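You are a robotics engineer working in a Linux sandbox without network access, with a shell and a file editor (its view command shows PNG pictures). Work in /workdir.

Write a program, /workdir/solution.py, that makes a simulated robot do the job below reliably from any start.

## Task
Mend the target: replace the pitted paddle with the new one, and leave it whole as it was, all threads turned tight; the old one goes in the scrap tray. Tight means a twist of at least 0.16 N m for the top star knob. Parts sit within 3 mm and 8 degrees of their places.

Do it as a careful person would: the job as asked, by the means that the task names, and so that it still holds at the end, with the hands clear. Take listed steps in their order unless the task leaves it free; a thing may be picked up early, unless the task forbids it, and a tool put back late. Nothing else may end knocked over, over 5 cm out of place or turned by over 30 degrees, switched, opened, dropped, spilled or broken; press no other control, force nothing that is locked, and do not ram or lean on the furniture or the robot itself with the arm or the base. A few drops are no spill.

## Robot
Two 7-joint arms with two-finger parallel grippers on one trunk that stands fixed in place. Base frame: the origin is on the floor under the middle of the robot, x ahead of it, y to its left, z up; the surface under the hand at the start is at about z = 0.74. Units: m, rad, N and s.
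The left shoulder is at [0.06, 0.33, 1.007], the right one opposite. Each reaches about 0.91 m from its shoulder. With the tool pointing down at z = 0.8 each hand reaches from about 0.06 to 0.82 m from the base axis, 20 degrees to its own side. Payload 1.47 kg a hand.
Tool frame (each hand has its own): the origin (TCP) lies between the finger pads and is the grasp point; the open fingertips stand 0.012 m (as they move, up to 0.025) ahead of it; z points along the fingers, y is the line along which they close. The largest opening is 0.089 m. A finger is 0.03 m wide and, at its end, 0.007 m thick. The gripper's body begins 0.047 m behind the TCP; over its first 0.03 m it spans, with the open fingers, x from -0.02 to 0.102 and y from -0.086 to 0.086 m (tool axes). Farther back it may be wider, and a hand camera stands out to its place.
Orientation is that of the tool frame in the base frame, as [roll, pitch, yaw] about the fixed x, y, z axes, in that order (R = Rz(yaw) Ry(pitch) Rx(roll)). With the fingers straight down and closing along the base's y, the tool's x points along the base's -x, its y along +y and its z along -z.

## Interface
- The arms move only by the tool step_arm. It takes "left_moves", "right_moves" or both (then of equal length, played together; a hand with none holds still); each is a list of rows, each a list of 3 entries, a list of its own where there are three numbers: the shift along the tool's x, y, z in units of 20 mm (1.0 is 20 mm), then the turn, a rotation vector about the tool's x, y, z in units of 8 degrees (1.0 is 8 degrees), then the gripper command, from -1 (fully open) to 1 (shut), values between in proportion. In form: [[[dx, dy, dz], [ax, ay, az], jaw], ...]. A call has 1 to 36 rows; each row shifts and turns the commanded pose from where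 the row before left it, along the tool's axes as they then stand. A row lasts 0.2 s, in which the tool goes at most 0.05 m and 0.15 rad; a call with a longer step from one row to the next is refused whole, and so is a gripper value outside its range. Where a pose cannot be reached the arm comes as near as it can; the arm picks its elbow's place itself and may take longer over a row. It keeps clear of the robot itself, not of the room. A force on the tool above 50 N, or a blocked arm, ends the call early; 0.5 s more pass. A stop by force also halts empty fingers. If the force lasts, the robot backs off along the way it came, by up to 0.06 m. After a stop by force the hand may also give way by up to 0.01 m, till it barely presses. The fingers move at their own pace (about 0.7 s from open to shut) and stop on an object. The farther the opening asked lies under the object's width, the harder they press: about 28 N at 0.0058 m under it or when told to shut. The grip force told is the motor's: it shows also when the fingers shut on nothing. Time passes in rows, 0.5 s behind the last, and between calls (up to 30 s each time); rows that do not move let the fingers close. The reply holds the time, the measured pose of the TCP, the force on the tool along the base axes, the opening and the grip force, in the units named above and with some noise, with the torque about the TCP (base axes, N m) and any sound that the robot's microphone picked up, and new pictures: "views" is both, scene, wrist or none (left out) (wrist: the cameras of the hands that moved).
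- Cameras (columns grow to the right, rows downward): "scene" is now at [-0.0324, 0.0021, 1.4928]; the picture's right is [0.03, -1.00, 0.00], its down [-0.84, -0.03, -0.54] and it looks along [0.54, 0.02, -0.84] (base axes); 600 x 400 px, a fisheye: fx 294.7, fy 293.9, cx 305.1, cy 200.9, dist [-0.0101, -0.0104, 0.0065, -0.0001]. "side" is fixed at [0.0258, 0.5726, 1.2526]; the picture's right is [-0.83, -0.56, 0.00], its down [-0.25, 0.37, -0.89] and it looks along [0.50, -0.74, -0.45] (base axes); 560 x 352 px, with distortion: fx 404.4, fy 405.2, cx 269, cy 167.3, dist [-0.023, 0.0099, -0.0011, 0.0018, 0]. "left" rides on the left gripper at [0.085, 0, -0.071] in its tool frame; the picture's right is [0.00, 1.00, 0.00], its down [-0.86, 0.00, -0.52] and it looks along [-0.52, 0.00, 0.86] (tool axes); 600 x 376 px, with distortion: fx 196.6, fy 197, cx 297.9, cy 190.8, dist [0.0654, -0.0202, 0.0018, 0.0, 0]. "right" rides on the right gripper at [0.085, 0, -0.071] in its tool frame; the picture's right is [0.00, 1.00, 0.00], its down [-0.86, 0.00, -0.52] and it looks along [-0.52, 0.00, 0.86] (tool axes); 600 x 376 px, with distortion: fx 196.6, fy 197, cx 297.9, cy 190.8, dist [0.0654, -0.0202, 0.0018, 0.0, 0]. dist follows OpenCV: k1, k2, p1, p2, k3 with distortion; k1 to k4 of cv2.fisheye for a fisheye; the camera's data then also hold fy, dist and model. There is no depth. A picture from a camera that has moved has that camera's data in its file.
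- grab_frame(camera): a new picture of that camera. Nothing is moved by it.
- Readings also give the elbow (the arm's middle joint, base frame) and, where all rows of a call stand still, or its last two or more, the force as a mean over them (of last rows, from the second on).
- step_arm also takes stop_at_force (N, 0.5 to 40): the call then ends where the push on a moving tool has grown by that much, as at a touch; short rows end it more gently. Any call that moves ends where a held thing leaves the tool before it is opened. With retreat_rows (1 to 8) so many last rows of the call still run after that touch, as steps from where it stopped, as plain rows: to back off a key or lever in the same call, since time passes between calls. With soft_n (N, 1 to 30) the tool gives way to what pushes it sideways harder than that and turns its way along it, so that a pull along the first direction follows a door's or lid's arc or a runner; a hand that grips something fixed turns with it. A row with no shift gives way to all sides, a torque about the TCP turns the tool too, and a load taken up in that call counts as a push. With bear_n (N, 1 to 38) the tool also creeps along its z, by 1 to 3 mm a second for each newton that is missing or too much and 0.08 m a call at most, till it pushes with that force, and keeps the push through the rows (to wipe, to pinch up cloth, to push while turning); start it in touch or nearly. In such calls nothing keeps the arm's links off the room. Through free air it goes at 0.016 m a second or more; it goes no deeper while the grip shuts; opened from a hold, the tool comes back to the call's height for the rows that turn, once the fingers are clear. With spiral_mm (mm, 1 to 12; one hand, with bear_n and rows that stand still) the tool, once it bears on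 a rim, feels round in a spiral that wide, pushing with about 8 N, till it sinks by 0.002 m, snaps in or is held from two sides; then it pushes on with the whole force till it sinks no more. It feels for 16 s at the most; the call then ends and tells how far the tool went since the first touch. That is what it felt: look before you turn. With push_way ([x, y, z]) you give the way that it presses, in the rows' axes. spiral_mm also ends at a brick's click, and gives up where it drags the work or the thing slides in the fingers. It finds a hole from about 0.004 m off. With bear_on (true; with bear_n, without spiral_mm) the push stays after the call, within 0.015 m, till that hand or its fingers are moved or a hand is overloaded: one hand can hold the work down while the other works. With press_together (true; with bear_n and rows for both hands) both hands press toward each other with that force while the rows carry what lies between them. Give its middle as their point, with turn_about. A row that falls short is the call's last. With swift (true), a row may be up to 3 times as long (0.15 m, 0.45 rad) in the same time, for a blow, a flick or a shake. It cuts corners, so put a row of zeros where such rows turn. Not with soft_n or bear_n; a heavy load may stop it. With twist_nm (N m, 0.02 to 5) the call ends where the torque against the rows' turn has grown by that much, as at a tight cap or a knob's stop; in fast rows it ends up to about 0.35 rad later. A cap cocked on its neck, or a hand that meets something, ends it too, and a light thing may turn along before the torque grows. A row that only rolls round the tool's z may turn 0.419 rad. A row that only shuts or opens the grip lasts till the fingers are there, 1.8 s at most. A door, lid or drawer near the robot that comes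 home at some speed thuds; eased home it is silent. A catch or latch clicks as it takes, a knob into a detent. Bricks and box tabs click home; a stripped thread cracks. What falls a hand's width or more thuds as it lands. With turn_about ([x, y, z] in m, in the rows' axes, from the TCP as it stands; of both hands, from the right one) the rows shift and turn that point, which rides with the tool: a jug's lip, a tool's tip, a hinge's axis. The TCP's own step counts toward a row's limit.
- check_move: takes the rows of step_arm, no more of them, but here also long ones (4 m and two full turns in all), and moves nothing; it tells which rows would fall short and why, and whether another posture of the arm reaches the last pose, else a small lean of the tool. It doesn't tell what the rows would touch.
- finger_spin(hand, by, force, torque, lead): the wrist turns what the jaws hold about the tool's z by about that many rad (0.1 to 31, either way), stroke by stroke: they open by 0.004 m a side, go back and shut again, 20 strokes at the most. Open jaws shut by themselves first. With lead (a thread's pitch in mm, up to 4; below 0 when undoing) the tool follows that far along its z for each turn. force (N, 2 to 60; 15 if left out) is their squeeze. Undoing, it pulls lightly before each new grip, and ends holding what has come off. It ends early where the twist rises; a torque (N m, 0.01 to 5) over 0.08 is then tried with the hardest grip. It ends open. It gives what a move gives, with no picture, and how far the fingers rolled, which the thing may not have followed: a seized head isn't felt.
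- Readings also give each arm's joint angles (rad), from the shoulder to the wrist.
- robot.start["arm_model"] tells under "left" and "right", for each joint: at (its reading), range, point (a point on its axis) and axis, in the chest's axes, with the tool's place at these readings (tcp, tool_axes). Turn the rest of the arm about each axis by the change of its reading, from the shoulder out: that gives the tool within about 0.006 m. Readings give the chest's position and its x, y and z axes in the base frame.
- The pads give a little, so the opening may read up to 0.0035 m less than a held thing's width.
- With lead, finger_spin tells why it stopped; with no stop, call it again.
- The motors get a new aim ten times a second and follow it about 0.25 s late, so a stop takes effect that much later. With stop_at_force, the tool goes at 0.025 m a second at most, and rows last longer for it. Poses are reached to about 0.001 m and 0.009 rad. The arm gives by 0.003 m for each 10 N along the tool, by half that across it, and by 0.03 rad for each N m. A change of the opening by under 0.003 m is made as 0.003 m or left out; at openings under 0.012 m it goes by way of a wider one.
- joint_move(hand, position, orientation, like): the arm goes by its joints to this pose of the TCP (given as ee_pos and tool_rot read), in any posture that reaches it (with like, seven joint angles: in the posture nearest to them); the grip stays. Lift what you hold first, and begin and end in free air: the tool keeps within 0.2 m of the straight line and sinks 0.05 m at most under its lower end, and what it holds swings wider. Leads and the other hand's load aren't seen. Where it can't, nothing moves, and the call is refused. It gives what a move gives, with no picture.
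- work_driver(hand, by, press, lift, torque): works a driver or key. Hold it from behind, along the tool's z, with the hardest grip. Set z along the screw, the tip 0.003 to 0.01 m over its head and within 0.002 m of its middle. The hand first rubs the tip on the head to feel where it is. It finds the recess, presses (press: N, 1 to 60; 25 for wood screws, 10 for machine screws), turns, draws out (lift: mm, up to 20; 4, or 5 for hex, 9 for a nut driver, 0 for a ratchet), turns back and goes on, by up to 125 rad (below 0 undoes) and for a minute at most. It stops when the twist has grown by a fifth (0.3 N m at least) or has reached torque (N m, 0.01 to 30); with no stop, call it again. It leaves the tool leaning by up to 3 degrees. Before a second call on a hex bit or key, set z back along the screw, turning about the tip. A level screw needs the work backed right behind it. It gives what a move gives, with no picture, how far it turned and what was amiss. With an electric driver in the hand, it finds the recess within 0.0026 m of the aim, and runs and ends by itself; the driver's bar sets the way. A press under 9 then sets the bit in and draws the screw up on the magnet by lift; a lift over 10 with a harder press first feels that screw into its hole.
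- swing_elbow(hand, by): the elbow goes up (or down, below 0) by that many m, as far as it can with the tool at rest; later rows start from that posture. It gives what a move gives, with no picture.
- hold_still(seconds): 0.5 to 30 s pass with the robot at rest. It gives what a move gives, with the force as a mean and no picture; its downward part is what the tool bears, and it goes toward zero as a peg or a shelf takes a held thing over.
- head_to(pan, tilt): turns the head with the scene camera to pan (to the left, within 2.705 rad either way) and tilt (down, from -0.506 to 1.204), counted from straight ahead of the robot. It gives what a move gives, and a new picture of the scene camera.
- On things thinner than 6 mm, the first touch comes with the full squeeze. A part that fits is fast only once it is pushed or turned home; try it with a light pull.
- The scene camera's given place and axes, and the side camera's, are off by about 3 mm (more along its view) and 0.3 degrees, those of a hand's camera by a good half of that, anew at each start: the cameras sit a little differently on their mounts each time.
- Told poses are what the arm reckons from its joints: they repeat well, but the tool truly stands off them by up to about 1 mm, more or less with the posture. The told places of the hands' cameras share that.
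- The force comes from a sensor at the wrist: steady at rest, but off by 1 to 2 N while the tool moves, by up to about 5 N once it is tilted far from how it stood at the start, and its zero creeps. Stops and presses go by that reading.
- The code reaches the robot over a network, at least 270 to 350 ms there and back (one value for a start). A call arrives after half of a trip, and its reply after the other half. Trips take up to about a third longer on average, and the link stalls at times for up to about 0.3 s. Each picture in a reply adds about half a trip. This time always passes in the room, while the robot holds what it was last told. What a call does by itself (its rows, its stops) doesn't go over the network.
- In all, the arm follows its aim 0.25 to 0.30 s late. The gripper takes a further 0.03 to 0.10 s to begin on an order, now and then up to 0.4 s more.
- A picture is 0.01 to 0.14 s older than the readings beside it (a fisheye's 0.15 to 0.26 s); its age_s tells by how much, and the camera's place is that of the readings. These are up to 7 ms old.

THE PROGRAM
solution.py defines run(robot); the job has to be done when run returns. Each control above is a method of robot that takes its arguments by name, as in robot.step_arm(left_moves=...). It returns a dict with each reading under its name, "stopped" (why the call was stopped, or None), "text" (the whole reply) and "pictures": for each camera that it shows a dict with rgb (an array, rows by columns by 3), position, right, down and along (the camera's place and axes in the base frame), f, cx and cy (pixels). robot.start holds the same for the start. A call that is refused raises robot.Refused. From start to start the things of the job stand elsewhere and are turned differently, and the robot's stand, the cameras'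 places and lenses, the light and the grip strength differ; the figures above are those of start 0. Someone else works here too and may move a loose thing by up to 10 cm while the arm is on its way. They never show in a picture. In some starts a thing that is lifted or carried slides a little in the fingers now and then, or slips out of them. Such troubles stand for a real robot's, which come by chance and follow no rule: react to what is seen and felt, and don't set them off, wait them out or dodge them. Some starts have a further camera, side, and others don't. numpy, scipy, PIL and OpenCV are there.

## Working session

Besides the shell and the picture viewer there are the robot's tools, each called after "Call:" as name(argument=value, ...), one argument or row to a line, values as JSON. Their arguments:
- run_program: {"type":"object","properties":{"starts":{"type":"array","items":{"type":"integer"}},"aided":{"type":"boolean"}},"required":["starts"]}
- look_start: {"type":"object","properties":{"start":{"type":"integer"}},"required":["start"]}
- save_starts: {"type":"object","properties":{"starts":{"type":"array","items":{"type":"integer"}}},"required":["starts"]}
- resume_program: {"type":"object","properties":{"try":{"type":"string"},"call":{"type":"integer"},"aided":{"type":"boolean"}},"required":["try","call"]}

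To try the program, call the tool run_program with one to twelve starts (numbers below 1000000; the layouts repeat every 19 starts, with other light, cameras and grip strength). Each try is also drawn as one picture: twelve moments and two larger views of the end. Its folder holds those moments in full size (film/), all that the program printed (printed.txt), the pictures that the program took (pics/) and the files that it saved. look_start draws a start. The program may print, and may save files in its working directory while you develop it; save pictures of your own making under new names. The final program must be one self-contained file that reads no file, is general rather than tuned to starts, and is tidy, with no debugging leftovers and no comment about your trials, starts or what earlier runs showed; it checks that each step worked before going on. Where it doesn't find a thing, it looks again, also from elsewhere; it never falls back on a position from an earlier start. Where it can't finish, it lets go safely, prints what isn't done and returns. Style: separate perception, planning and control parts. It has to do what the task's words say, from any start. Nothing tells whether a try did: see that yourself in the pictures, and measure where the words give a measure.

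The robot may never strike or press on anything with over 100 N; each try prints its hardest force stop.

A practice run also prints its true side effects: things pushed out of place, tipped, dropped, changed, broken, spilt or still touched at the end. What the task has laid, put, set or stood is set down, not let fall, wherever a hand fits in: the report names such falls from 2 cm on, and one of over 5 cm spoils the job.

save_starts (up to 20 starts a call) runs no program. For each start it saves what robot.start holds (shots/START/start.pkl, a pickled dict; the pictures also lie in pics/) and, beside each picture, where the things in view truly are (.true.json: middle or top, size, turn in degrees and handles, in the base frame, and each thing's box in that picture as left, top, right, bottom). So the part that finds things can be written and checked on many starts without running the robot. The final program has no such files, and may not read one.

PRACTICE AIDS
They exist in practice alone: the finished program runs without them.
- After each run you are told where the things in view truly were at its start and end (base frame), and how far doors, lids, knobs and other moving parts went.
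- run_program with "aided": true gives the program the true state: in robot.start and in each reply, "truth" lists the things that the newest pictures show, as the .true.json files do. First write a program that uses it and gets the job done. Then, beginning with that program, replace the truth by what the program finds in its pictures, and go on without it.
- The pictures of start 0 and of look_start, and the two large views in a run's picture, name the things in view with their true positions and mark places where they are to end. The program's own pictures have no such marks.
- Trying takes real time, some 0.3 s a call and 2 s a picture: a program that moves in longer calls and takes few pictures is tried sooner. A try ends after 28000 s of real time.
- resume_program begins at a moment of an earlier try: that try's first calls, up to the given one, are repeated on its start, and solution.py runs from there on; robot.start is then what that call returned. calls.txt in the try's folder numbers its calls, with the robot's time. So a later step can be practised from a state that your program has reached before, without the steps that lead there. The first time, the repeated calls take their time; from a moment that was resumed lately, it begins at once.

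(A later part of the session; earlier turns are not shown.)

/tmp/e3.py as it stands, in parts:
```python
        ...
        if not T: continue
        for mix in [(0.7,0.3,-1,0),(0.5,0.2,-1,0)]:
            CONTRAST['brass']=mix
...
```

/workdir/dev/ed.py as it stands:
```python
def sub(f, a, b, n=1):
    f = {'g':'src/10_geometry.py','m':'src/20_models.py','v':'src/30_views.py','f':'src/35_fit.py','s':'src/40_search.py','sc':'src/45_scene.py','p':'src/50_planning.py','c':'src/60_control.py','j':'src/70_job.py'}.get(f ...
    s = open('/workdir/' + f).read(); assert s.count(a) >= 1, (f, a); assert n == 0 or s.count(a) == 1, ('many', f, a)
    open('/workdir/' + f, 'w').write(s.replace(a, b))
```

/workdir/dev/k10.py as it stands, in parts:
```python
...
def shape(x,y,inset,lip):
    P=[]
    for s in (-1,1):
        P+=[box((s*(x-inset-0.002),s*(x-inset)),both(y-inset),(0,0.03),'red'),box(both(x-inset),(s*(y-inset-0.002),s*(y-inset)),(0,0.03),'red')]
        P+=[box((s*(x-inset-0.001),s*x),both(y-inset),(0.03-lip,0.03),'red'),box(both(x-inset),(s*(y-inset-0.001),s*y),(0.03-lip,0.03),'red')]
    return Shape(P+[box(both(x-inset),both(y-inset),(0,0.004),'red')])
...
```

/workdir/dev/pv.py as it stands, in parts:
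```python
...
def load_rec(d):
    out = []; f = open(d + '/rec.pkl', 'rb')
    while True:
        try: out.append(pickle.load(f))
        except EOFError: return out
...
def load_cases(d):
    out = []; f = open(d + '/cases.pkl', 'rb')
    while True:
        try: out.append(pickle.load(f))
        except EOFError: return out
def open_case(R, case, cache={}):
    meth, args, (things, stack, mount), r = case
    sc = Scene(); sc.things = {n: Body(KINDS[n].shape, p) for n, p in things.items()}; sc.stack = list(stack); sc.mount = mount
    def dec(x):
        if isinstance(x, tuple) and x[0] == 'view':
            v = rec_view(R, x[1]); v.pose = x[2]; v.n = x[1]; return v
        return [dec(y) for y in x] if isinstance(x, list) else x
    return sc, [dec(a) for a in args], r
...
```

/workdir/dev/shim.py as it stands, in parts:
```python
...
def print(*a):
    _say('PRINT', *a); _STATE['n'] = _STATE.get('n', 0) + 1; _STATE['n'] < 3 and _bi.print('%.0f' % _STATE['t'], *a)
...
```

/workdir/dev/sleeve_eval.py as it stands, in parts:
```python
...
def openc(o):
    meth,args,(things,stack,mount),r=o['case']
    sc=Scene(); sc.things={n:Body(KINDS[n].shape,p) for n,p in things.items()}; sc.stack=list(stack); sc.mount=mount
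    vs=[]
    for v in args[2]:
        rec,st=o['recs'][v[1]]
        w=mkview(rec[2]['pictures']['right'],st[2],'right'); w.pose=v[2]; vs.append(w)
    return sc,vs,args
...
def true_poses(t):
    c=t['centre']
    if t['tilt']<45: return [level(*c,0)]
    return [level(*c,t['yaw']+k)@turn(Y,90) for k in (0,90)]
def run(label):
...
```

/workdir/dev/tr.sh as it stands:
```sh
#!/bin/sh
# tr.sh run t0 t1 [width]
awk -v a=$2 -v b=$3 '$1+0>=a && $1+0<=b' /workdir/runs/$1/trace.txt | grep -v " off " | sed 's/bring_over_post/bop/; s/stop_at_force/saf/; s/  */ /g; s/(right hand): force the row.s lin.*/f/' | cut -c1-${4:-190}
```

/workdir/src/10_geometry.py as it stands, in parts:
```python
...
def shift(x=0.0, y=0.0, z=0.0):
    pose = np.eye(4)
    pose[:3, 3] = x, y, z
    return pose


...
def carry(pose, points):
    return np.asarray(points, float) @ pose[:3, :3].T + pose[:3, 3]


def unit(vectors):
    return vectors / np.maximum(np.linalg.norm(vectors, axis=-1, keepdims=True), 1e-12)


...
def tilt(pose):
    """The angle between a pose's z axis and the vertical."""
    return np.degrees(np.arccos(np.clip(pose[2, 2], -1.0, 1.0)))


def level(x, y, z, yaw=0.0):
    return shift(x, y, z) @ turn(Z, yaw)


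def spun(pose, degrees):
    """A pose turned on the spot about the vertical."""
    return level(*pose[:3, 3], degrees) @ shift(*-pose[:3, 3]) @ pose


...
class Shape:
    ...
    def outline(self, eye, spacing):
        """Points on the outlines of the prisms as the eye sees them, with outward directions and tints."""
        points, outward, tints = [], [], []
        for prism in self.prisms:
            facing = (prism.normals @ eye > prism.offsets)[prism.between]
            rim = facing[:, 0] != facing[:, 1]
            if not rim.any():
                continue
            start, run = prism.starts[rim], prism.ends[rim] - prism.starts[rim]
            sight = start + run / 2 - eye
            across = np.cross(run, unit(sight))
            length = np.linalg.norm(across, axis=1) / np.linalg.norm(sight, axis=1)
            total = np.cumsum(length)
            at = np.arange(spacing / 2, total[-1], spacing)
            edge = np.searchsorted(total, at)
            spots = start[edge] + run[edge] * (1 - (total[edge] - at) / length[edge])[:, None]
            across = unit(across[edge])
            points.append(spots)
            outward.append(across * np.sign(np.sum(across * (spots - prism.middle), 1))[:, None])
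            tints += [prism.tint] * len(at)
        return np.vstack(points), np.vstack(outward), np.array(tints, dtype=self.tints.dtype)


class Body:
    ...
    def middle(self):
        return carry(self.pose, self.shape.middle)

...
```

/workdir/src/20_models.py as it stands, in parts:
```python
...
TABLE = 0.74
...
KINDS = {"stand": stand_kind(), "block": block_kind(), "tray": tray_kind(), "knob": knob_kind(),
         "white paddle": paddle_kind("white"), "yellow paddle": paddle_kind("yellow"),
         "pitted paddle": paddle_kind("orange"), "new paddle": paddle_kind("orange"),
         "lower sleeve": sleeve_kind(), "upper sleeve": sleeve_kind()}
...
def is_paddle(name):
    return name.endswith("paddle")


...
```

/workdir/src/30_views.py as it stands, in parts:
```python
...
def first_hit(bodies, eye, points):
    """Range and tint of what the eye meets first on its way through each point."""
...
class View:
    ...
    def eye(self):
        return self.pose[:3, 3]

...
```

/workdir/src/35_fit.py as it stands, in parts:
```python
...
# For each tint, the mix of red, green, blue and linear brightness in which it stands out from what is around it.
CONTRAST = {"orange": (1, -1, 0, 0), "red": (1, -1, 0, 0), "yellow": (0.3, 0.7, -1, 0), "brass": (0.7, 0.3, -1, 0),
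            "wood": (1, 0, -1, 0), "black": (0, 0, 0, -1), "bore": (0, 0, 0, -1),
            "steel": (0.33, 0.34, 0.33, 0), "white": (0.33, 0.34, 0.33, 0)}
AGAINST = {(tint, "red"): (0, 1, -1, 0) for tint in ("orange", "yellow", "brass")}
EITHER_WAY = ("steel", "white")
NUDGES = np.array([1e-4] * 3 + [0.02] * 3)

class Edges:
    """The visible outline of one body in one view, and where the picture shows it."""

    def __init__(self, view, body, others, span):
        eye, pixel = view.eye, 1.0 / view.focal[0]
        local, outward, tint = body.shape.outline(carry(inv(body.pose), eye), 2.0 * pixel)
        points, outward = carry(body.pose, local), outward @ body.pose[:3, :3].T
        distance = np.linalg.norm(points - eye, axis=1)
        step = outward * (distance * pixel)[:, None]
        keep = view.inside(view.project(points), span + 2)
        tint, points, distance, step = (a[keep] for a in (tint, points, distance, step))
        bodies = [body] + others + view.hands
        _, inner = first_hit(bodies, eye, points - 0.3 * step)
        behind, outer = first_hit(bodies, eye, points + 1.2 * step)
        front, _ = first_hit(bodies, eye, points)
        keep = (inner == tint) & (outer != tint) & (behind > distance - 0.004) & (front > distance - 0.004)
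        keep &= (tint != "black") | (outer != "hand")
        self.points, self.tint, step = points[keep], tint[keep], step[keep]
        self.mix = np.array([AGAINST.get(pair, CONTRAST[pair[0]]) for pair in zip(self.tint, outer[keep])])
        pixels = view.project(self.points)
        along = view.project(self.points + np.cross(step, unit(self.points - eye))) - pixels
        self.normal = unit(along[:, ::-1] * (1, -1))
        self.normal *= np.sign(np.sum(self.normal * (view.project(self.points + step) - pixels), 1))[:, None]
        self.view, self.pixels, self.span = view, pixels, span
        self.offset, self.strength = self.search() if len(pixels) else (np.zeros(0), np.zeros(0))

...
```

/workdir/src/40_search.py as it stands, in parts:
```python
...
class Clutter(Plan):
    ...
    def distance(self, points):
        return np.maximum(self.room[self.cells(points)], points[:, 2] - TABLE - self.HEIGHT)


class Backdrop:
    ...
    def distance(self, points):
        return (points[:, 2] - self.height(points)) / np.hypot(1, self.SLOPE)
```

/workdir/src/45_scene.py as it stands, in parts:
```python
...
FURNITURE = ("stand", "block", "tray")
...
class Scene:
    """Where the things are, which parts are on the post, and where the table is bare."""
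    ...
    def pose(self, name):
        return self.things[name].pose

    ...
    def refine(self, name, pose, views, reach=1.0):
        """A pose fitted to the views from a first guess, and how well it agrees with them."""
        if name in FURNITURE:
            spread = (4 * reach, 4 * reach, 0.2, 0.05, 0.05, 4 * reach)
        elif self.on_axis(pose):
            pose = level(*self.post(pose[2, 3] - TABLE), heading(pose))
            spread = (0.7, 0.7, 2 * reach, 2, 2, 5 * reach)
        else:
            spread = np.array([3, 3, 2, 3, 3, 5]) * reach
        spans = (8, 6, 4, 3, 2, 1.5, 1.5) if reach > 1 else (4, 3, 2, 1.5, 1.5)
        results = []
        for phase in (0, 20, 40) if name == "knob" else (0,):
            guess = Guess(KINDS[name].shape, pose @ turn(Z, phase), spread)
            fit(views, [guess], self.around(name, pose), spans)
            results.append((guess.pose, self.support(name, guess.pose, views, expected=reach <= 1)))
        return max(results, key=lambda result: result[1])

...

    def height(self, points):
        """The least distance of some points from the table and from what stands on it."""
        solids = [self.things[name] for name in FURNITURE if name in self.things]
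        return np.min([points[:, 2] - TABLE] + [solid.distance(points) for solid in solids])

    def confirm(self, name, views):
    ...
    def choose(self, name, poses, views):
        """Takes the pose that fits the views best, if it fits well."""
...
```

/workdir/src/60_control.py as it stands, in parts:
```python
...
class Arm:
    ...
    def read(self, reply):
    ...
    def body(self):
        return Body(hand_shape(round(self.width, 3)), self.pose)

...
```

View /workdir/pics/m.png

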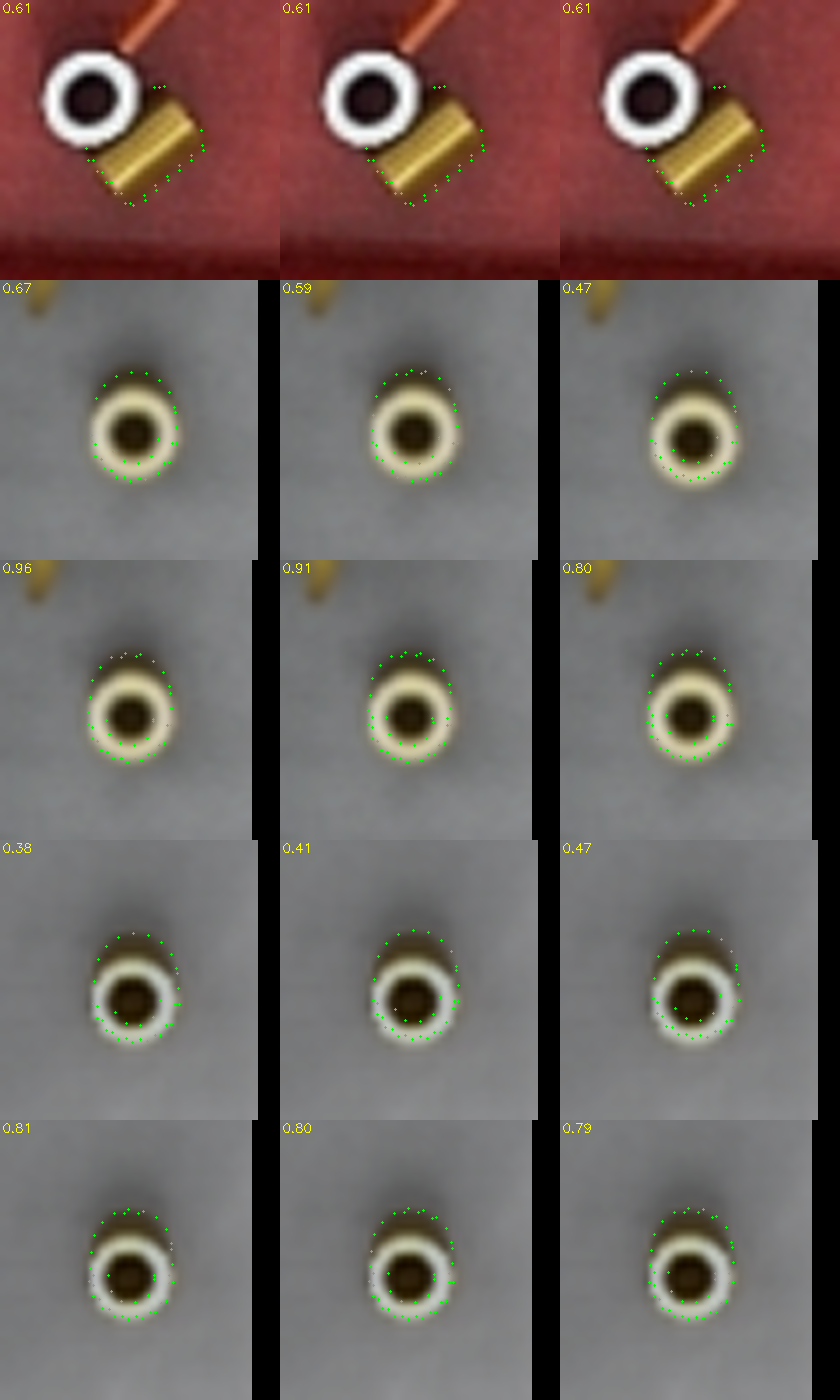

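```bash
cd /workdir && cp -r src /tmp/src_before_sheen && python3 - <<'E'
exec(open('/workdir/dev/ed.py').read())
sub('g','''        """Points on the outlines of the prisms as the eye sees them, with outward directions and tints."""
        points, outward, tints = [], [], []
''','''        """Points on the prisms' outlines as the eye sees them: places, outward directions, tints, and how squarely
        the face within looks at the eye."""
        points, outward, tints, squareness = [], [], [], []
''')
sub('g','''            tints += [prism.tint] * len(at)
        return np.vstack(points), np.vstack(outward), np.array(tints, dtype=self.tints.dtype)
''','''            tints += [prism.tint] * len(at)
            squareness.append((prism.normals @ unit(eye - prism.middle))[prism.between[rim][edge]].max(1))
        return np.vstack(points), np.vstack(outward), np.array(tints, self.tints.dtype), np.hstack(squareness)
''')
sub('f','''        local, outward, tint = body.shape.outline(''','''        local, outward, tint, square = body.shape.outline(''')
sub('f','''        tint, points, distance, step = (a[keep] for a in (tint, points, distance, step))''','''        tint, square, points, distance, step = (a[keep] for a in (tint, square, points, distance, step))''')
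sub('f','''        self.mix = np.array([AGAINST.get(pair, CONTRAST[pair[0]]) for pair in zip(self.tint, outer[keep])])
''','''        self.mix = np.array([contrast(*spot) for spot in zip(self.tint, outer[keep], square[keep])])
''')
sub('f','''"yellow": (0.3, 0.7, -1, 0), "brass": (0.7, 0.3, -1, 0),''','''"yellow": (0.3, 0.7, -1, 0), "brass": (0.5, 0.2, -1, 0),''')
sub('f','''AGAINST = {(tint, "red"): (0, 1, -1, 0) for tint in ("orange", "yellow", "brass")}
''','''SHEEN = np.array([0.3, 0.15, 0, 0])
''')
sub('f','''class Edges:
''','''def contrast(tint, background, squareness):
    """The mix for one point of an outline. Brass is dark on its flanks and shines where it faces the eye."""
    if background == "red" and tint in ("orange", "yellow", "brass"):
        return 0, 1, -1, 0
    return CONTRAST[tint] + SHEEN * squareness if tint == "brass" else CONTRAST[tint]


class Edges:
''')
E
cat > /tmp/e5.py <<'E'
__name__='x'
exec(open('/workdir/dev/sleeve_eval.py').read())
for base,sh in [((0.5,0.2,-1,0),(0.2,0.1,0,0)),((0.5,0.2,-1,0),(0.3,0.15,0,0)),((0.4,0.15,-1,0),(0.35,0.2,0,0)),((0.4,0.15,-1,0),(0.5,0.3,0,0))]:
    CONTRAST['brass']=base; SHEEN=np.array(sh)
    run(str((base,sh)))
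    print('    low',[(o['d'][-11:],o['case'][1][2][0][1],round(float(o['res'][1]),2)) for o in G if o['res'][1]<0.7])
E
time python3 /tmp/e5.py
```

```text
((0.5, 0.2, -1, 0), (0.2, 0.1, 0, 0))
   ('lying', 'far', 1) 19 supp p10 0.89 med 0.96 <.6: 0 | xy med 1.1 p90 2.3 | z med -0.6 p10 -0.8 p90 -0.2
   ('lying', 'far', 2) 53 supp p10 0.76 med 0.91 <.6: 0 | xy med 1.1 p90 2.0 | z med -0.6 p10 -0.9 p90 -0.1
   ('lying', 'near', 1) 4 supp p10 0.93 med 0.99 <.6: 0 | xy med 1.1 p90 1.6 | z med -0.9 p10 -1.7 p90 -0.4
   ('lying', 'near', 2) 12 supp p10 0.92 med 0.96 <.6: 0 | xy med 1.2 p90 1.8 | z med -0.4 p10 -1.0 p90 -0.0
   ('stand', 'far', 1) 37 supp p10 0.96 med 1.00 <.6: 1 | xy med 1.1 p90 2.2 | z med -0.1 p10 -0.2 p90 0.1
   ('stand', 'far', 2) 8 supp p10 0.96 med 0.99 <.6: 0 | xy med 1.2 p90 1.7 | z med 0.5 p10 -0.2 p90 1.0
   ('stand', 'near', 1) 31 supp p10 0.97 med 0.99 <.6: 0 | xy med 1.0 p90 1.7 | z med -0.3 p10 -1.0 p90 0.3
   ('stand', 'near', 2) 36 supp p10 0.95 med 0.98 <.6: 0 | xy med 1.2 p90 1.9 | z med -1.1 p10 -2.1 p90 -0.1
    low [('030_start60', 113, 0.69), ('030_start60', 303, 0.61), ('031_start78', 142, 0.68), ('031_start86', 144, 0.38)]
((0.5, 0.2, -1, 0), (0.3, 0.15, 0, 0))
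   ('lying', 'far', 1) 19 supp p10 0.87 med 0.93 <.6: 0 | xy med 1.0 p90 2.3 | z med -0.6 p10 -0.7 p90 -0.2
   ('lying', 'far', 2) 53 supp p10 0.77 med 0.87 <.6: 0 | xy med 1.1 p90 2.0 | z med -0.7 p10 -1.0 p90 -0.1
   ('lying', 'near', 1) 4 supp p10 0.93 med 0.99 <.6: 0 | xy med 1.0 p90 1.6 | z med -1.0 p10 -1.9 p90 -0.5
   ('lying', 'near', 2) 12 supp p10 0.90 med 0.96 <.6: 0 | xy med 1.2 p90 1.8 | z med -0.4 p10 -1.2 p90 0.1
   ('stand', 'far', 1) 37 supp p10 0.96 med 0.99 <.6: 1 | xy med 1.1 p90 2.2 | z med -0.1 p10 -0.3 p90 0.1
   ('stand', 'far', 2) 8 supp p10 0.95 med 0.99 <.6: 0 | xy med 1.3 p90 1.7 | z med 0.5 p10 -0.3 p90 1.0
   ('stand', 'near', 1) 31 supp p10 0.97 med 0.99 <.6: 0 | xy med 1.0 p90 1.7 | z med -0.4 p10 -1.0 p90 0.1
   ('stand', 'near', 2) 36 supp p10 0.94 med 0.96 <.6: 0 | xy med 1.1 p90 1.9 | z med -1.1 p10 -2.1 p90 -0.1
    low [('030_start60', 113, 0.69), ('030_start60', 303, 0.61), ('031_start86', 144, 0.59)]
((0.4, 0.15, -1, 0), (0.35, 0.2, 0, 0))
   ('lying', 'far', 1) 19 supp p10 0.94 med 0.97 <.6: 0 | xy med 1.4 p90 2.2 | z med -0.6 p10 -0.8 p90 -0.2
   ('lying', 'far', 2) 53 supp p10 0.69 med 0.94 <.6: 0 | xy med 1.3 p90 1.9 | z med -0.6 p10 -0.9 p90 -0.1
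   ('lying', 'near', 1) 4 supp p10 0.93 med 0.98 <.6: 0 | xy med 1.1 p90 1.6 | z med -0.9 p10 -1.7 p90 -0.4
   ('lying', 'near', 2) 12 supp p10 0.93 med 0.97 <.6: 0 | xy med 1.3 p90 1.8 | z med -0.2 p10 -0.8 p90 0.1
   ('stand', 'far', 1) 37 supp p10 0.94 med 1.00 <.6: 1 | xy med 1.0 p90 2.1 | z med -0.1 p10 -0.2 p90 0.1
   ('stand', 'far', 2) 8 supp p10 0.97 med 1.00 <.6: 0 | xy med 1.2 p90 1.7 | z med 0.5 p10 -0.2 p90 0.9
   ('stand', 'near', 1) 31 supp p10 0.97 med 0.99 <.6: 0 | xy med 1.0 p90 1.7 | z med -0.2 p10 -0.9 p90 0.4
   ('stand', 'near', 2) 36 supp p10 0.94 med 0.98 <.6: 0 | xy med 1.2 p90 1.9 | z med -1.0 p10 -2.2 p90 0.0
    low [('030_start60', 113, 0.69), ('030_start60', 303, 0.61), ('031_start86', 144, 0.47), ('042_start36', 218, 0.66), ('042_start36', 257, 0.7), ('042_start36', 295, 0.64), ('042_start36', 335, 0.61), ('042_start36', 375, 0.64)]
((0.4, 0.15, -1, 0), (0.5, 0.3, 0, 0))
   ('lying', 'far', 1) 19 supp p10 0.92 med 0.96 <.6: 0 | xy med 1.3 p90 2.3 | z med -0.6 p10 -0.8 p90 -0.2
   ('lying', 'far', 2) 53 supp p10 0.70 med 0.93 <.6: 0 | xy med 1.3 p90 1.9 | z med -0.7 p10 -1.0 p90 -0.2
   ('lying', 'near', 1) 4 supp p10 0.93 med 0.99 <.6: 0 | xy med 1.0 p90 1.6 | z med -1.1 p10 -2.1 p90 -0.6
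   ('lying', 'near', 2) 12 supp p10 0.90 med 0.95 <.6: 0 | xy med 1.3 p90 1.8 | z med -0.2 p10 -1.1 p90 0.2
   ('stand', 'far', 1) 37 supp p10 0.94 med 1.00 <.6: 0 | xy med 1.1 p90 2.1 | z med -0.1 p10 -0.2 p90 0.1
   ('stand', 'far', 2) 8 supp p10 0.95 med 0.99 <.6: 0 | xy med 1.3 p90 1.7 | z med 0.7 p10 -0.4 p90 1.0
   ('stand', 'near', 1) 31 supp p10 0.97 med 0.99 <.6: 0 | xy med 1.0 p90 1.7 | z med -0.4 p10 -1.0 p90 0.1
   ('stand', 'near', 2) 36 supp p10 0.94 med 0.98 <.6: 0 | xy med 1.1 p90 2.0 | z med -1.2 p10 -2.2 p90 -0.1
    low [('030_start60', 113, 0.69), ('030_start60', 303, 0.61), ('031_start86', 144, 0.63), ('042_start36', 218, 0.69), ('042_start36', 295, 0.68), ('042_start36', 335, 0.66), ('042_start36', 375, 0.64)]
real	1m33.127s
user	1m30.940s
sys	0m2.336s
```

```bash
cd /workdir && cat > /tmp/e6.py <<'E'
__name__='x'
exec(open('/workdir/dev/sleeve_eval.py').read())
G2=[o for o in G if len(o['case'][1][2])==2]
for base,sh in [((0.7,0.3,-1,0),(0,0,0,0)),((0.5,0.2,-1,0),(0.3,0.15,0,0))]:
    CONTRAST['brass']=base; SHEEN=np.array(sh); bad=[]; marg=[]; E=[]
    for o in G2[::2]:
        sc,vs,args=o.setdefault('open',openc(o)); t=o['truth']
        ref=max((sc.refine('upper sleeve',p,vs,1.0) for p in true_poses(t)),key=lambda r:r[1])[0]
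        p0=level(t['centre'][0]+0.002,t['centre'][1]-0.002,0,10)@KINDS['upper sleeve'].rests[0 if t['tilt']>45 else 1]
        p0[2,3]+=t['centre'][2]-0.75
        ok=sc.choose('upper sleeve',[p0,shift(0.002,-0.002,0)@spun(ref,25)],vs)
        p=sc.pose('upper sleeve') if ok else p0
        ang=np.degrees(np.arccos(min(abs(p[:3,2]@ref[:3,2]),1))); e=(p[:3,3]-t['centre'])*1000
        if not ok or ang>15 or np.abs(e).max()>4: bad.append((o['d'][-11:],o['case'][1][2][0][1],ok,round(ang),e.round(1)))
    print(base,len(G2[::2]),len(bad)); [print('   ',b) for b in bad]
E
time python3 /tmp/e6.py; sed -i 's/for mix in \[(0.7,0.3,-1,0),(0.5,0.2,-1,0)\]/for mix in [(0.5,0.2,-1,0)]/' /tmp/e3.py; python3 /tmp/e3.py
```

```text
(0.7, 0.3, -1, 0) 55 26
    ('030_start60', 205, False, 89, array([ 2., -2.,  1.]))
    ('030_start60', 303, False, 89, array([ 2., -2.,  1.]))
    ('031_start93', 143, True, 1, array([ 2.6, -2.8, -4.2]))
    ('32_start126', 159, True, 1, array([ 2.6,  1.4, -4.7]))
    ('042_start24', 183, False, 89, array([ 2., -2.,  1.]))
    ('042_start24', 195, False, 90, array([ 2., -2.,  1.]))
    ('042_start24', 213, False, 89, array([ 2., -2.,  1.]))
    ('042_start24', 235, False, 89, array([ 2., -2.,  1.]))
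    ('042_start24', 247, False, 90, array([ 2., -2.,  1.]))
    ('042_start24', 273, False, 89, array([ 2., -2.,  1.]))
    ('042_start24', 296, False, 90, array([ 2., -2.,  1.]))
    ('042_start32', 219, False, 90, array([ 2., -2.,  1.]))
    ('042_start36', 113, False, 90, array([ 2., -2.,  1.]))
    ('042_start36', 125, True, 83, array([-0.6, -0.6,  4.7]))
    ('042_start36', 193, False, 90, array([ 2., -2.,  1.]))
    ('042_start36', 210, False, 90, array([ 2., -2.,  1.]))
    ('042_start36', 233, False, 89, array([ 2., -2.,  1.]))
    ('042_start36', 245, False, 89, array([ 2., -2.,  1.]))
    ('042_start36', 271, False, 90, array([ 2., -2.,  1.]))
    ('042_start36', 283, False, 90, array([ 2., -2.,  1.]))
    ('042_start36', 309, False, 90, array([ 2., -2.,  1.]))
    ('042_start36', 321, False, 90, array([ 2., -2.,  1.]))
    ('042_start36', 350, False, 90, array([ 2., -2.,  1.]))
    ('042_start36', 362, False, 90, array([ 2., -2.,  1.]))
    ('042_start36', 403, False, 90, array([ 2., -2.,  1.]))
    ('042_start36', 425, False, 90, array([ 2., -2.,  1.]))
(0.5, 0.2, -1, 0) 55 5
    ('030_start60', 205, False, 89, array([ 2., -2.,  1.]))
    ('030_start60', 303, False, 89, array([ 2., -2.,  1.]))
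    ('031_start93', 143, True, 1, array([ 2.6, -2.8, -4.3]))
    ('32_start126', 159, True, 1, array([ 2.8,  1.6, -5.2]))
    ('042_start32', 219, True, 84, array([ 0.6,  1.7, -2. ]))
   ('grip_on', (0.5, 0.2, -1, 0)) 66 supp min 0.48 p10 0.71 med 0.88 <.6: 4 | xy med 1.3 p90 2.4 max 3.2 | z med -0.2 p10 -2.4 p90 1.2
   ('refine', (0.5, 0.2, -1, 0)) 59 supp min 0.77 p10 0.79 med 0.87 <.6: 0 | xy med 1.2 p90 1.9 max 2.4 | z med -0.3 p10 -0.9 p90 0.7
real	1m6.673s
user	1m5.768s
sys	0m0.963s
```

```bash
cd /workdir && python3 - <<'E'
exec(open('/workdir/dev/ed.py').read())
sub('sc','''        else:
            spread = np.array([3, 3, 2, 3, 3, 5]) * reach
''','''        elif is_paddle(name):
            spread = np.array([3, 3, 2, 3, 3, 5]) * reach
        else:
            pose, spread = self.settled(name, pose), (3 * reach, 3 * reach, 0.7, 3 * reach, 3 * reach, 5 * reach)
''')
sub('sc','''    def height(self, points):
        """The least distance of some points from the table and from what stands on it."""
        solids = [self.things[name] for name in FURNITURE if name in self.things]
        return np.min([points[:, 2] - TABLE] + [solid.distance(points) for solid in solids])
''','''    def furniture(self):
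        return [self.things[name] for name in FURNITURE if name in self.things]

    def height(self, points):
        """The least distance of some points from the table and from what stands on it."""
        return np.min([points[:, 2] - TABLE] + [solid.distance(points) for solid in self.furniture()])

    def settled(self, name, pose):
        """A part's pose moved up or down till it rests on what is under its middle."""
        above = pose[:3, 3] + 0.01 * Z
        ground = max(TABLE, above[2] - first_hit(self.furniture(), above, [above - Z])[0][0])
        return shift(z=ground - carry(pose, KINDS[name].shape.corners)[:, 2].min()) @ pose
''')
E
sed -i 's/for base,sh in \[((0.7,0.3,-1,0),(0,0,0,0)),/for base,sh in [/' /tmp/e6.py; sed -i 's/G2\[::2\]/G2/g' /tmp/e6.py; python3 /tmp/e6.py; cat > /tmp/e7.py <<'E'
__name__='x'
exec(open('/workdir/dev/sleeve_eval.py').read())
run('settled'); print('    low',[(o['d'][-11:],o['case'][1][2][0][1],round(float(o['res'][1]),2)) for o in G if o['res'][1]<0.7])
E
python3 /tmp/e7.py
```

```text
(0.5, 0.2, -1, 0) 109 3
    ('030_start60', 181, False, 90, array([ 2., -2.,  1.]))
    ('030_start60', 205, False, 89, array([ 2., -2.,  1.]))
    ('030_start60', 303, False, 90, array([ 2., -2.,  1.]))
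settled
   ('lying', 'far', 1) 19 supp p10 0.89 med 0.92 <.6: 0 | xy med 1.4 p90 2.3 | z med 0.9 p10 0.9 p90 1.0
   ('lying', 'far', 2) 53 supp p10 0.75 med 0.89 <.6: 3 | xy med 1.3 p90 2.2 | z med 0.8 p10 0.8 p90 1.0
   ('lying', 'near', 1) 4 supp p10 0.93 med 0.97 <.6: 0 | xy med 1.4 p90 2.4 | z med 0.7 p10 0.4 p90 0.8
   ('lying', 'near', 2) 12 supp p10 0.89 med 0.96 <.6: 0 | xy med 1.5 p90 2.2 | z med 0.7 p10 0.4 p90 0.8
   ('stand', 'far', 1) 37 supp p10 0.97 med 0.99 <.6: 1 | xy med 1.1 p90 2.1 | z med 0.0 p10 0.0 p90 0.1
   ('stand', 'far', 2) 8 supp p10 0.94 med 0.99 <.6: 0 | xy med 1.2 p90 1.7 | z med 0.2 p10 -0.1 p90 0.3
   ('stand', 'near', 1) 31 supp p10 0.97 med 0.99 <.6: 0 | xy med 1.0 p90 1.8 | z med -0.0 p10 -0.1 p90 0.1
   ('stand', 'near', 2) 36 supp p10 0.94 med 0.96 <.6: 0 | xy med 1.1 p90 1.8 | z med -0.3 p10 -0.4 p90 0.0
    low [('030_start60', 113, 0.67), ('030_start60', 181, 0.6), ('030_start60', 205, 0.51), ('030_start60', 279, 0.65), ('030_start60', 303, 0.57), ('031_start86', 144, 0.59)]
```

```bash
cd /workdir && python3 - <<'E'
exec(open('/workdir/dev/ed.py').read())
sub('f','''def contrast(tint, background, squareness):
    """The mix for one point of an outline. Brass is dark on its flanks and shines where it faces the eye."""
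    if background == "red" and tint in ("orange", "yellow", "brass"):
        return 0, 1, -1, 0
    return CONTRAST[tint] + SHEEN * squareness if tint == "brass" else CONTRAST[tint]
''','''def contrast(tint, background, squareness):
    """The mix for one point of an outline. Brass is dark on its flanks and shines where it faces the eye."""
    return AGAINST.get((tint, background), CONTRAST[tint]) + SHEEN * squareness * (tint == "brass")
''')
sub('f','''SHEEN = np.array''','''AGAINST = {("orange", "red"): (0, 1, -1, 0), ("yellow", "red"): (0, 1, -1, 0), ("brass", "red"): (-0.4, 1, -1, 0)}
SHEEN = np.array''')
E
cat > /tmp/e8.py <<'E'
__name__='x'
exec(open('/workdir/dev/sleeve_eval.py').read())
G=[o for o in G if '030_start60' in o['d'] or '042_start36' in o['d'] and o['case'][1][2][0][1]<180]
for m in [(0,1,-1,0),(-0.25,1,-1,0),(-0.4,1,-1,0),(-0.55,1,-1,0),(-0.5,0.8,-0.8,0)]:
    AGAINST['brass','red']=m
    run(str(m)); print('    ',[(o['case'][1][2][0][1],round(float(o['res'][1]),2)) for o in G])
E
python3 /tmp/e8.py
```

```text
(0, 1, -1, 0)
   ('lying', 'far', 1) 1 supp p10 1.00 med 1.00 <.6: 0 | xy med 0.2 p90 0.2 | z med 1.0 p10 1.0 p90 1.0
   ('lying', 'far', 2) 9 supp p10 0.54 med 0.58 <.6: 5 | xy med 1.1 p90 2.1 | z med 1.4 p10 0.8 p90 1.9
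   ('lying', 'near', 2) 1 supp p10 0.97 med 0.97 <.6: 0 | xy med 1.2 p90 1.2 | z med 0.9 p10 0.9 p90 0.9
     [(113, 0.58), (181, 0.55), (205, 0.55), (279, 0.49), (303, 0.57), (101, 0.76), (113, 0.77), (117, 0.78), (125, 0.85), (170, 1.0), (170, 0.97)]
(-0.25, 1, -1, 0)
   ('lying', 'far', 1) 1 supp p10 1.00 med 1.00 <.6: 0 | xy med 0.2 p90 0.2 | z med 1.0 p10 1.0 p90 1.0
   ('lying', 'far', 2) 9 supp p10 0.81 med 0.83 <.6: 0 | xy med 1.1 p90 1.4 | z med 1.0 p10 0.8 p90 1.6
   ('lying', 'near', 2) 1 supp p10 0.97 med 0.97 <.6: 0 | xy med 1.2 p90 1.2 | z med 0.9 p10 0.9 p90 0.9
     [(113, 0.95), (181, 0.87), (205, 0.85), (279, 0.83), (303, 0.83), (101, 0.8), (113, 0.81), (117, 0.81), (125, 0.85), (170, 1.0), (170, 0.97)]
(-0.4, 1, -1, 0)
   ('lying', 'far', 1) 1 supp p10 1.00 med 1.00 <.6: 0 | xy med 0.2 p90 0.2 | z med 1.0 p10 1.0 p90 1.0
   ('lying', 'far', 2) 9 supp p10 0.88 med 0.94 <.6: 0 | xy med 1.1 p90 1.4 | z med 1.0 p10 0.8 p90 1.6
   ('lying', 'near', 2) 1 supp p10 0.97 med 0.97 <.6: 0 | xy med 1.2 p90 1.2 | z med 0.9 p10 0.9 p90 0.9
     [(113, 0.98), (181, 0.9), (205, 0.94), (279, 0.9), (303, 0.97), (101, 0.89), (113, 0.94), (117, 0.94), (125, 0.85), (170, 1.0), (170, 0.97)]
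(-0.55, 1, -1, 0)
   ('lying', 'far', 1) 1 supp p10 1.00 med 1.00 <.6: 0 | xy med 0.2 p90 0.2 | z med 1.0 p10 1.0 p90 1.0
   ('lying', 'far', 2) 9 supp p10 0.81 med 0.88 <.6: 0 | xy med 1.0 p90 1.5 | z med 1.0 p10 0.8 p90 1.7
   ('lying', 'near', 2) 1 supp p10 0.97 med 0.97 <.6: 0 | xy med 1.2 p90 1.2 | z med 0.9 p10 0.9 p90 0.9
     [(113, 0.98), (181, 0.88), (205, 0.94), (279, 0.91), (303, 0.96), (101, 0.77), (113, 0.82), (117, 0.82), (125, 0.85), (170, 1.0), (170, 0.97)]
(-0.5, 0.8, -0.8, 0)
   ('lying', 'far', 1) 1 supp p10 1.00 med 1.00 <.6: 0 | xy med 0.2 p90 0.2 | z med 1.0 p10 1.0 p90 1.0
   ('lying', 'far', 2) 9 supp p10 0.78 med 0.89 <.6: 0 | xy med 1.0 p90 1.5 | z med 1.0 p10 0.8 p90 1.7
   ('lying', 'near', 2) 1 supp p10 0.97 med 0.97 <.6: 0 | xy med 1.2 p90 1.2 | z med 0.9 p10 0.9 p90 0.9
     [(113, 0.97), (181, 0.89), (205, 0.94), (279, 0.9), (303, 0.95), (101, 0.76), (113, 0.8), (117, 0.78), (125, 0.85), (170, 1.0), (170, 0.97)]
```

```bash
cd /workdir && cat > /tmp/e9.py <<'E'
exec(open('/workdir/dev/pv.py').read())
import collections, random
random.seed(0)
rows=collections.defaultdict(list); new_refine=Scene.refine
src=open('/tmp/src_before_sheen/45_scene.py').read(); ns=dict(globals()); exec(src,ns); old_refine=ns['Scene'].refine
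t0=time.time()
for d in sorted(glob.glob('/workdir/runs/03[012]_start*'))+sorted(glob.glob('/workdir/runs/04[012]_start*')):
    if not os.path.exists(d+'/cases.pkl'): continue
    R=load_rec(d); C=load_cases(d); seen=set()
    for c in C:
        if c[0]!='refine' or c[1][0]!='knob' or c[1][1][2,3]>0.79: continue
        T=[t for t in R[c[1][2][-1][1]][2].get('truth',[]) if t['name']=='top star knob' and 'centre' in t]
        near=bool(T) and np.linalg.norm(c[1][1][:3,3]-T[0]['centre'])<0.012
        key=(c[1][2][-1][1],near)
        if near and (c[3][1]<0.55 or key in seen): continue
        if not near and (random.random()>0.15 and c[3][1]<0.45): continue
        seen.add(key)
        sc,args,r=open_case(R,c)
        for lab,f in (('old',old_refine),('new',new_refine)):
            p,b=f(sc,*args)
            if near:
                e=(p[:3,3]-T[0]['centre'])*1000
                rows['upright' if T[0]['tilt']<20 else 'fallen',len(args[2]),lab].append((b,np.hypot(*e[:2]),e[2],abs(tilt(p)-T[0]['tilt'])))
            elif not T or np.linalg.norm(p[:3,3]-T[0]['centre'])>0.02: rows['false',0,lab].append((b,0,0,0))
for k in sorted(rows):
    a=np.array(rows[k]); print('  ',k,len(a),'supp min %.2f p10 %.2f med %.2f max %.2f >.65: %d | xy med %.1f p90 %.1f max %.1f | z med %.1f p10 %.1f p90 %.1f tilt p90 %.0f'%(a[:,0].min(),np.percentile(a[:,0],10),np.median(a[:,0]),a[:,0].max(),(a[:,0]>0.65).sum(),np.median(a[:,1]),np.percentile(a[:,1],90),a[:,1].max(),np.median(a[:,2]),*np.percentile(a[:,2],[10,90]),np.percentile(a[:,3],90)))
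E
time timeout 570 python3 /tmp/e9.py
```

```text
real	9m30.011s
user	17m35.098s
sys	0m1.163s
```

```bash
cd /workdir && dev/tr.sh 042_start36 1194 1330 175 | grep -v -E "refine (new|yellow|upper)" | awk '!(/refine knob/ && $5+0<0.6)' | head -90
```

```text
1194.2 #546 leave.go_above.travel r 3 [ 0.4716 -0.0873 0.9855] F [0.0, 0.5, 1.2] Tz 0.01 w 0.0384 
1194.2 ===== put back the yellow paddle True
1194.2 grasp knob back 0.195 cost 0.5 open 0.048 [ 0.0053 -0.0036 -0.0175] yaw -35 room 0.0030
1201.6 #548 close_on.go_above.travel r 27 [ 0.3397 -0.083 0.9853] F [0.2, 0.3, 1.1] Tz 0.0 w 0.0483 
1201.6 refine stand 1 0.96 at [ 0.47 -0.084 0.74 ] err [ 0.5 -0.5 0.1] yaw -70.3/-70 tilt 0.0/0
1201.6 refine knob 1 0.99 at [ 0.343 -0.088 0.753] err [-0.5 -1. -0.6] yaw 114.4/-5 tilt 178.8/180
1201.6 grasp knob back 0.194 cost 0.0 open 0.048 [ 0.0058 -0.0036 -0.0171] yaw -36 room 0.0030
1204.4 #550 hover.go_above.travel r 4 [ 0.3135 -0.0665 0.9851] F [0.2, 0.4, 0.6] Tz -0.03 w 0.0483 
1206.5 #551 close_on.hover.move r 6 [ 0.3125 -0.0654 0.8229] F [0.2, 0.6, 0.6] Tz -0.03 w 0.0483 
1206.5 refine knob 2 0.99 at [ 0.343 -0.088 0.753] err [-0.6 -1. -1.4] yaw 55.7/-5 tilt 179.8/180
1206.5 refine knob 2 0.64 at [ 0.341 -0.087 0.75 ] err [-2.5 0.4 -3.8] yaw -5.3/-5 tilt 6.8/180
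1206.5 refine knob 2 0.99 at [ 0.343 -0.088 0.753] err [-0.6 -1. -1.4] yaw 116.0/-5 tilt 179.8/180
1206.5 refine knob 2 0.60 at [ 0.34 -0.089 0.752] err [-3.6 -1.7 -2. ] yaw 122.4/-5 tilt 63.2/180
1206.5 refine knob 2 0.68 at [ 0.345 -0.091 0.747] err [ 0.6 -4.5 -7.2] yaw 112.9/-5 tilt 61.9/180
1206.5 refine knob 2 0.67 at [ 0.347 -0.088 0.746] err [ 3.2 -0.8 -7.8] yaw 177.9/-5 tilt 60.1/180
1206.5 refine knob 2 0.60 at [ 0.343 -0.085 0.752] err [-0.7 1.8 -1.9] yaw -89.0/-5 tilt 63.1/180
1206.5 refine knob 2 0.60 at [ 0.344 -0.091 0.748] err [ 0.2 -4.3 -6. ] yaw 107.7/-5 tilt 70.2/180
1206.5 refine knob 2 0.60 at [ 0.341 -0.088 0.753] err [-2.8 -1. -0.6] yaw -142.8/-5 tilt 90.0/180
1206.5 refine knob 2 0.62 at [ 0.343 -0.087 0.753] err [-1. 0.1 -0.8] yaw -113.8/-5 tilt 90.6/180
1206.5 refine knob 2 0.99 at [ 0.343 -0.088 0.753] err [-0.6 -1.1 -1.4] yaw 55.3/-5 tilt 179.8/180
1206.5 grasp knob clutter 0.0287 back 0.195 cost 0.0 open 0.048 [ 0. -0.0064 -0.0181] yaw -35 room 0.0030
1219.3 #553 close_on.hover.move r 1 [ 0.3219 -0.0717 0.8053] F [0.2, 0.7, 0.4] Tz -0.04 w 0.0483 
1222.2 #554 close_on.reach_for.feel r 9 {'saf': 4} [ 0.3381 -0.0837 0.7712] F [0.2, 0.7, 0.5] Tz -0.05 w 0.0483 
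1223.4 #555 close_on.reach_for.grip r 1 [ 0.338 -0.0837 0.7714] F [0.2, 0.6, 0.9] Tz -0.05 w 0.034 
1225.1 #556 rise.<genexpr>.feel r 4 {'saf': 5} [ 0.3375 -0.0841 0.7914] F [0.1, 0.8, 0.2] Tz -0.05 w 0.034 
1227.3 #557 lift.go_above.travel r 7 [ 0.338 -0.0853 0.985 ] F [0.0, 0.7, 0.1] Tz -0.04 w 0.034 
1232.9 #558 park.go_above.travel r 21 [ 0.4842 -0.4104 0.9826] F [-0.3, 0.6, 1.0] Tz -0.08 w 0.034 
1232.9 refine stand 1 0.93 at [ 0.469 -0.082 0.74 ] err [-0.5 0.8 0.1] yaw -70.3/-70 tilt 0.0/0
1232.9 grip_on knob belief 0.94 change [ 0.4 -1. 0.5 0.1 -2. -0.5] share 0.97 at [ 0.492 -0.397 0.973] err [ 0.3 -0.6 -0.6] yaw -29.8/-48 tilt 102.1/100
1235.8 #560 set_down.go_above.travel r 1 [ 0.4835 -0.4099 0.9847] F [-0.2, 0.5, 1.2] Tz -0.07 w 0.034 
1237.9 #561 set_down.lower.move r 5 [ 0.4828 -0.4092 0.8221] F [0.0, 0.8, 1.3] Tz -0.06 w 0.034 
1240.7 #562 set_down.lower.feel r 10 {'saf': 3} [ 0.4825 -0.4085 0.7747] F [-0.2, 0.7, 1.3] Tz -0.08 w 0.034 
1242.8 #563 set_down.lower.feel r 10 {'saf': 2} [ 0.4832 -0.4084 0.7679] F [-0.3, 0.9, 1.8] Tz -0.1 w 0.034 STOP 6 f
1244.1 #564 leave.let_go.grip r 1 [ 0.4821 -0.4086 0.7677] F [-0.1, 0.8, 1.5] Tz -0.07 w 0.0487 
1245.7 #565 lower.leave.move r 3 [ 0.4627 -0.4433 0.7986] F [0.0, 0.5, 1.6] Tz -0.06 w 0.0487 
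1245.7 refine knob 1 1.00 at [ 0.486 -0.392 0.756] err [-0.7 -0.3 0.2] yaw -32.4/-30 tilt 92.4/90
1248.8 #567 leave.go_above.travel r 7 [ 0.4635 -0.4443 0.9859] F [-0.2, 0.7, 1.3] Tz -0.07 w 0.0487 
1248.8 PRINT Trying to screw the knob on tight: the knob lay awkwardly and has to be picked up anew
1253.3 #568 look_near.view_from.travel r 18 [ 0.4533 -0.4529 0.9859] F [0.1, 0.3, 0.5] Tz 0.01 w 0.0487 
1255.5 #570 look_near.view_from.travel r 4 [ 0.5202 -0.3312 0.9856] F [0.5, 0.6, 0.9] Tz 0.01 w 0.0487 
1255.5 refine knob 2 0.67 at [ 0.486 -0.392 0.752] err [-0.7 0.4 -3.5] yaw 29.1/-30 tilt 6.4/90
1255.5 refine knob 2 0.65 at [ 0.485 -0.391 0.754] err [-1.8 0.9 -2.3] yaw -39.0/-30 tilt 2.7/90
1255.5 refine knob 2 0.69 at [ 0.489 -0.391 0.758] err [1.9 1.4 1.9] yaw 140.1/-30 tilt 168.6/90
1255.5 refine knob 2 0.76 at [ 0.486 -0.389 0.758] err [-1.3 3.1 1.8] yaw -63.4/-30 tilt 61.0/90
1255.5 refine knob 2 0.77 at [ 0.486 -0.392 0.758] err [-1. -0.4 2.4] yaw 117.1/-30 tilt 59.2/90
1255.5 refine knob 2 0.76 at [ 0.489 -0.391 0.758] err [1.6 1.2 2.4] yaw -103.1/-30 tilt 88.0/90
1255.5 refine knob 2 1.00 at [ 0.486 -0.392 0.756] err [-0.6 -0.1 0.2] yaw 150.4/-30 tilt 89.8/90
1255.5 refine knob 2 0.67 at [ 0.487 -0.391 0.753] err [-0.1 0.7 -3.3] yaw 39.4/-30 tilt 3.6/90
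1255.5 refine knob 2 0.60 at [ 0.486 -0.393 0.754] err [-1. -0.9 -1.5] yaw 24.4/-30 tilt 55.6/90
1255.5 refine knob 2 0.70 at [ 0.485 -0.392 0.76 ] err [-2. -0.3 4. ] yaw 96.5/-30 tilt 59.3/90
1255.5 refine knob 2 0.80 at [ 0.486 -0.392 0.759] err [-1.1 -0.4 2.8] yaw 115.2/-30 tilt 59.1/90
1255.5 refine knob 2 0.71 at [ 0.485 -0.392 0.76 ] err [-1.7 -0.4 3.6] yaw 89.3/-30 tilt 59.5/90
1255.5 refine knob 2 0.69 at [ 0.489 -0.395 0.755] err [ 2. -3.4 -1.2] yaw 172.6/-30 tilt 54.8/90
1255.5 refine knob 2 0.69 at [ 0.49 -0.392 0.754] err [ 2.8 -0.2 -2.4] yaw -158.5/-30 tilt 67.0/90
1255.5 refine knob 2 0.72 at [ 0.489 -0.391 0.757] err [1.9 1. 1.5] yaw -116.6/-30 tilt 83.0/90
1255.5 refine knob 2 0.72 at [ 0.49 -0.39 0.757] err [2.7 1.8 1.1] yaw -154.8/-30 tilt 55.6/90
1255.5 refine knob 2 0.63 at [ 0.487 -0.389 0.758] err [0.3 2.6 2.4] yaw -131.0/-30 tilt 46.9/90
1255.5 refine knob 2 0.76 at [ 0.486 -0.39 0.759] err [-1.4 2.5 2.7] yaw -34.8/-30 tilt 64.9/90
1255.5 refine knob 2 0.72 at [ 0.486 -0.39 0.758] err [-1.1 2.3 1.8] yaw 5.1/-30 tilt 65.0/90
1255.5 refine knob 2 0.73 at [ 0.486 -0.389 0.757] err [-1.2 2.6 1. ] yaw 9.5/-30 tilt 62.4/90
1255.5 refine knob 2 1.00 at [ 0.486 -0.392 0.756] err [-0.6 -0.1 0.4] yaw 148.4/-30 tilt 89.5/90
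1255.5 refine knob 2 1.00 at [ 0.486 -0.392 0.756] err [-0.6 -0.1 0.3] yaw 150.2/-30 tilt 89.8/90
1255.5 refine knob 2 0.99 at [ 0.487 -0.392 0.756] err [-0.4 -0.2 0.4] yaw 145.5/-30 tilt 89.1/90
1255.5 refine knob 2 0.77 at [ 0.489 -0.391 0.758] err [1.6 1.2 2.5] yaw -105.6/-30 tilt 87.6/90
1255.5 refine knob 2 0.77 at [ 0.488 -0.391 0.759] err [1.5 1.2 2.6] yaw -103.0/-30 tilt 87.9/90
1255.5 refine knob 2 0.66 at [ 0.488 -0.39 0.757] err [0.5 2.1 1.3] yaw -82.9/-30 tilt 90.3/90
1255.5 refine knob 2 0.71 at [ 0.487 -0.392 0.757] err [-0.3 -0.2 1.2] yaw 171.8/-30 tilt 87.5/90
1255.5 refine knob 2 0.68 at [ 0.486 -0.39 0.755] err [-0.8 1.8 -1.2] yaw -46.5/-30 tilt 80.4/90
1255.5 refine knob 2 0.79 at [ 0.485 -0.389 0.756] err [-1.7 3.1 0.2] yaw 31.7/-30 tilt 89.7/90
1255.5 refine knob 2 0.77 at [ 0.485 -0.389 0.756] err [-1.8 2.7 0.1] yaw 38.9/-30 tilt 89.9/90
1255.5 grasp knob back 0.051 cost 0.2 open 0.052 [-0.0134 0.0038 0.0125] yaw -120 room 0.0034
1273.7 #572 close_on.go_above.travel r 12 [ 0.4932 -0.3802 0.9856] F [0.2, 0.5, 0.8] Tz 0.0 w 0.0517 
1273.7 refine knob 1 0.99 at [ 0.487 -0.392 0.756] err [-0.4 -0.1 0.5] yaw 144.5/-30 tilt 88.4/90
1273.7 grasp knob back 0.051 cost 0.0 open 0.052 [-0.0131 0.0037 0.0128] yaw -120 room 0.0034
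1275.8 #574 hover.go_above.travel r 4 [ 0.5085 -0.3546 0.986 ] F [0.2, 0.1, 1.1] Tz 0.02 w 0.0517 
1277.8 #575 close_on.hover.move r 6 [ 0.5083 -0.3539 0.823 ] F [0.3, 0.5, 0.8] Tz 0.04 w 0.0517 
1277.8 refine knob 2 0.95 at [ 0.487 -0.392 0.756] err [-0.3 -0.3 0.2] yaw 149.8/-30 tilt 88.4/90
1277.8 refine knob 2 0.66 at [ 0.484 -0.392 0.753] err [-2.6 -0.4 -2.9] yaw 85.3/-30 tilt 65.9/90
1277.8 refine knob 2 0.95 at [ 0.486 -0.393 0.755] err [-0.7 -0.7 -0.6] yaw 125.8/-30 tilt 82.7/90
1277.8 refine knob 2 0.65 at [ 0.487 -0.395 0.751] err [-0.1 -3.2 -4.6] yaw 89.6/-30 tilt 57.3/90
1277.8 refine knob 2 0.65 at [ 0.489 -0.394 0.751] err [ 1.9 -2. -4.9] yaw 167.9/-30 tilt 49.5/90
1277.8 refine knob 2 0.62 at [ 0.486 -0.39 0.753] err [-0.8 1.5 -2.7] yaw -70.2/-30 tilt 70.8/90
1277.8 refine knob 2 0.62 at [ 0.485 -0.39 0.754] err [-2.5 1.9 -2.1] yaw 87.2/-30 tilt 73.3/90
1277.8 refine knob 2 0.95 at [ 0.486 -0.392 0.756] err [-0.5 -0.4 0.1] yaw 142.7/-30 tilt 88.3/90
1277.8 refine knob 2 0.96 at [ 0.487 -0.392 0.756] err [-0.4 -0.4 0.2] yaw 144.3/-30 tilt 88.5/90
1277.8 refine knob 2 0.96 at [ 0.487 -0.392 0.756] err [-0.2 -0.4 0.2] yaw 148.0/-30 tilt 88.9/90
1277.8 refine knob 2 0.95 at [ 0.487 -0.392 0.756] err [-0.4 -0.4 0.1] yaw 144.4/-30 tilt 88.5/90
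1277.8 grasp knob clutter 0.0161 back 0.052 cost 0.0 open 0.052 [-0.0135 0.0037 0.0127] yaw -120 room 0.0034
1288.7 #577 close_on.hover.move r 1 [ 0.503 -0.3623 0.8056] F [0.0, 0.4, 0.8] Tz 0.05 w 0.0517 
1291.4 #578 close_on.reach_for.feel r 9 {'saf': 4} [ 0.4923 -0.3815 0.7704] F [-0.1, 0.5, 0.9] Tz 0.07 w 0.0517 
```

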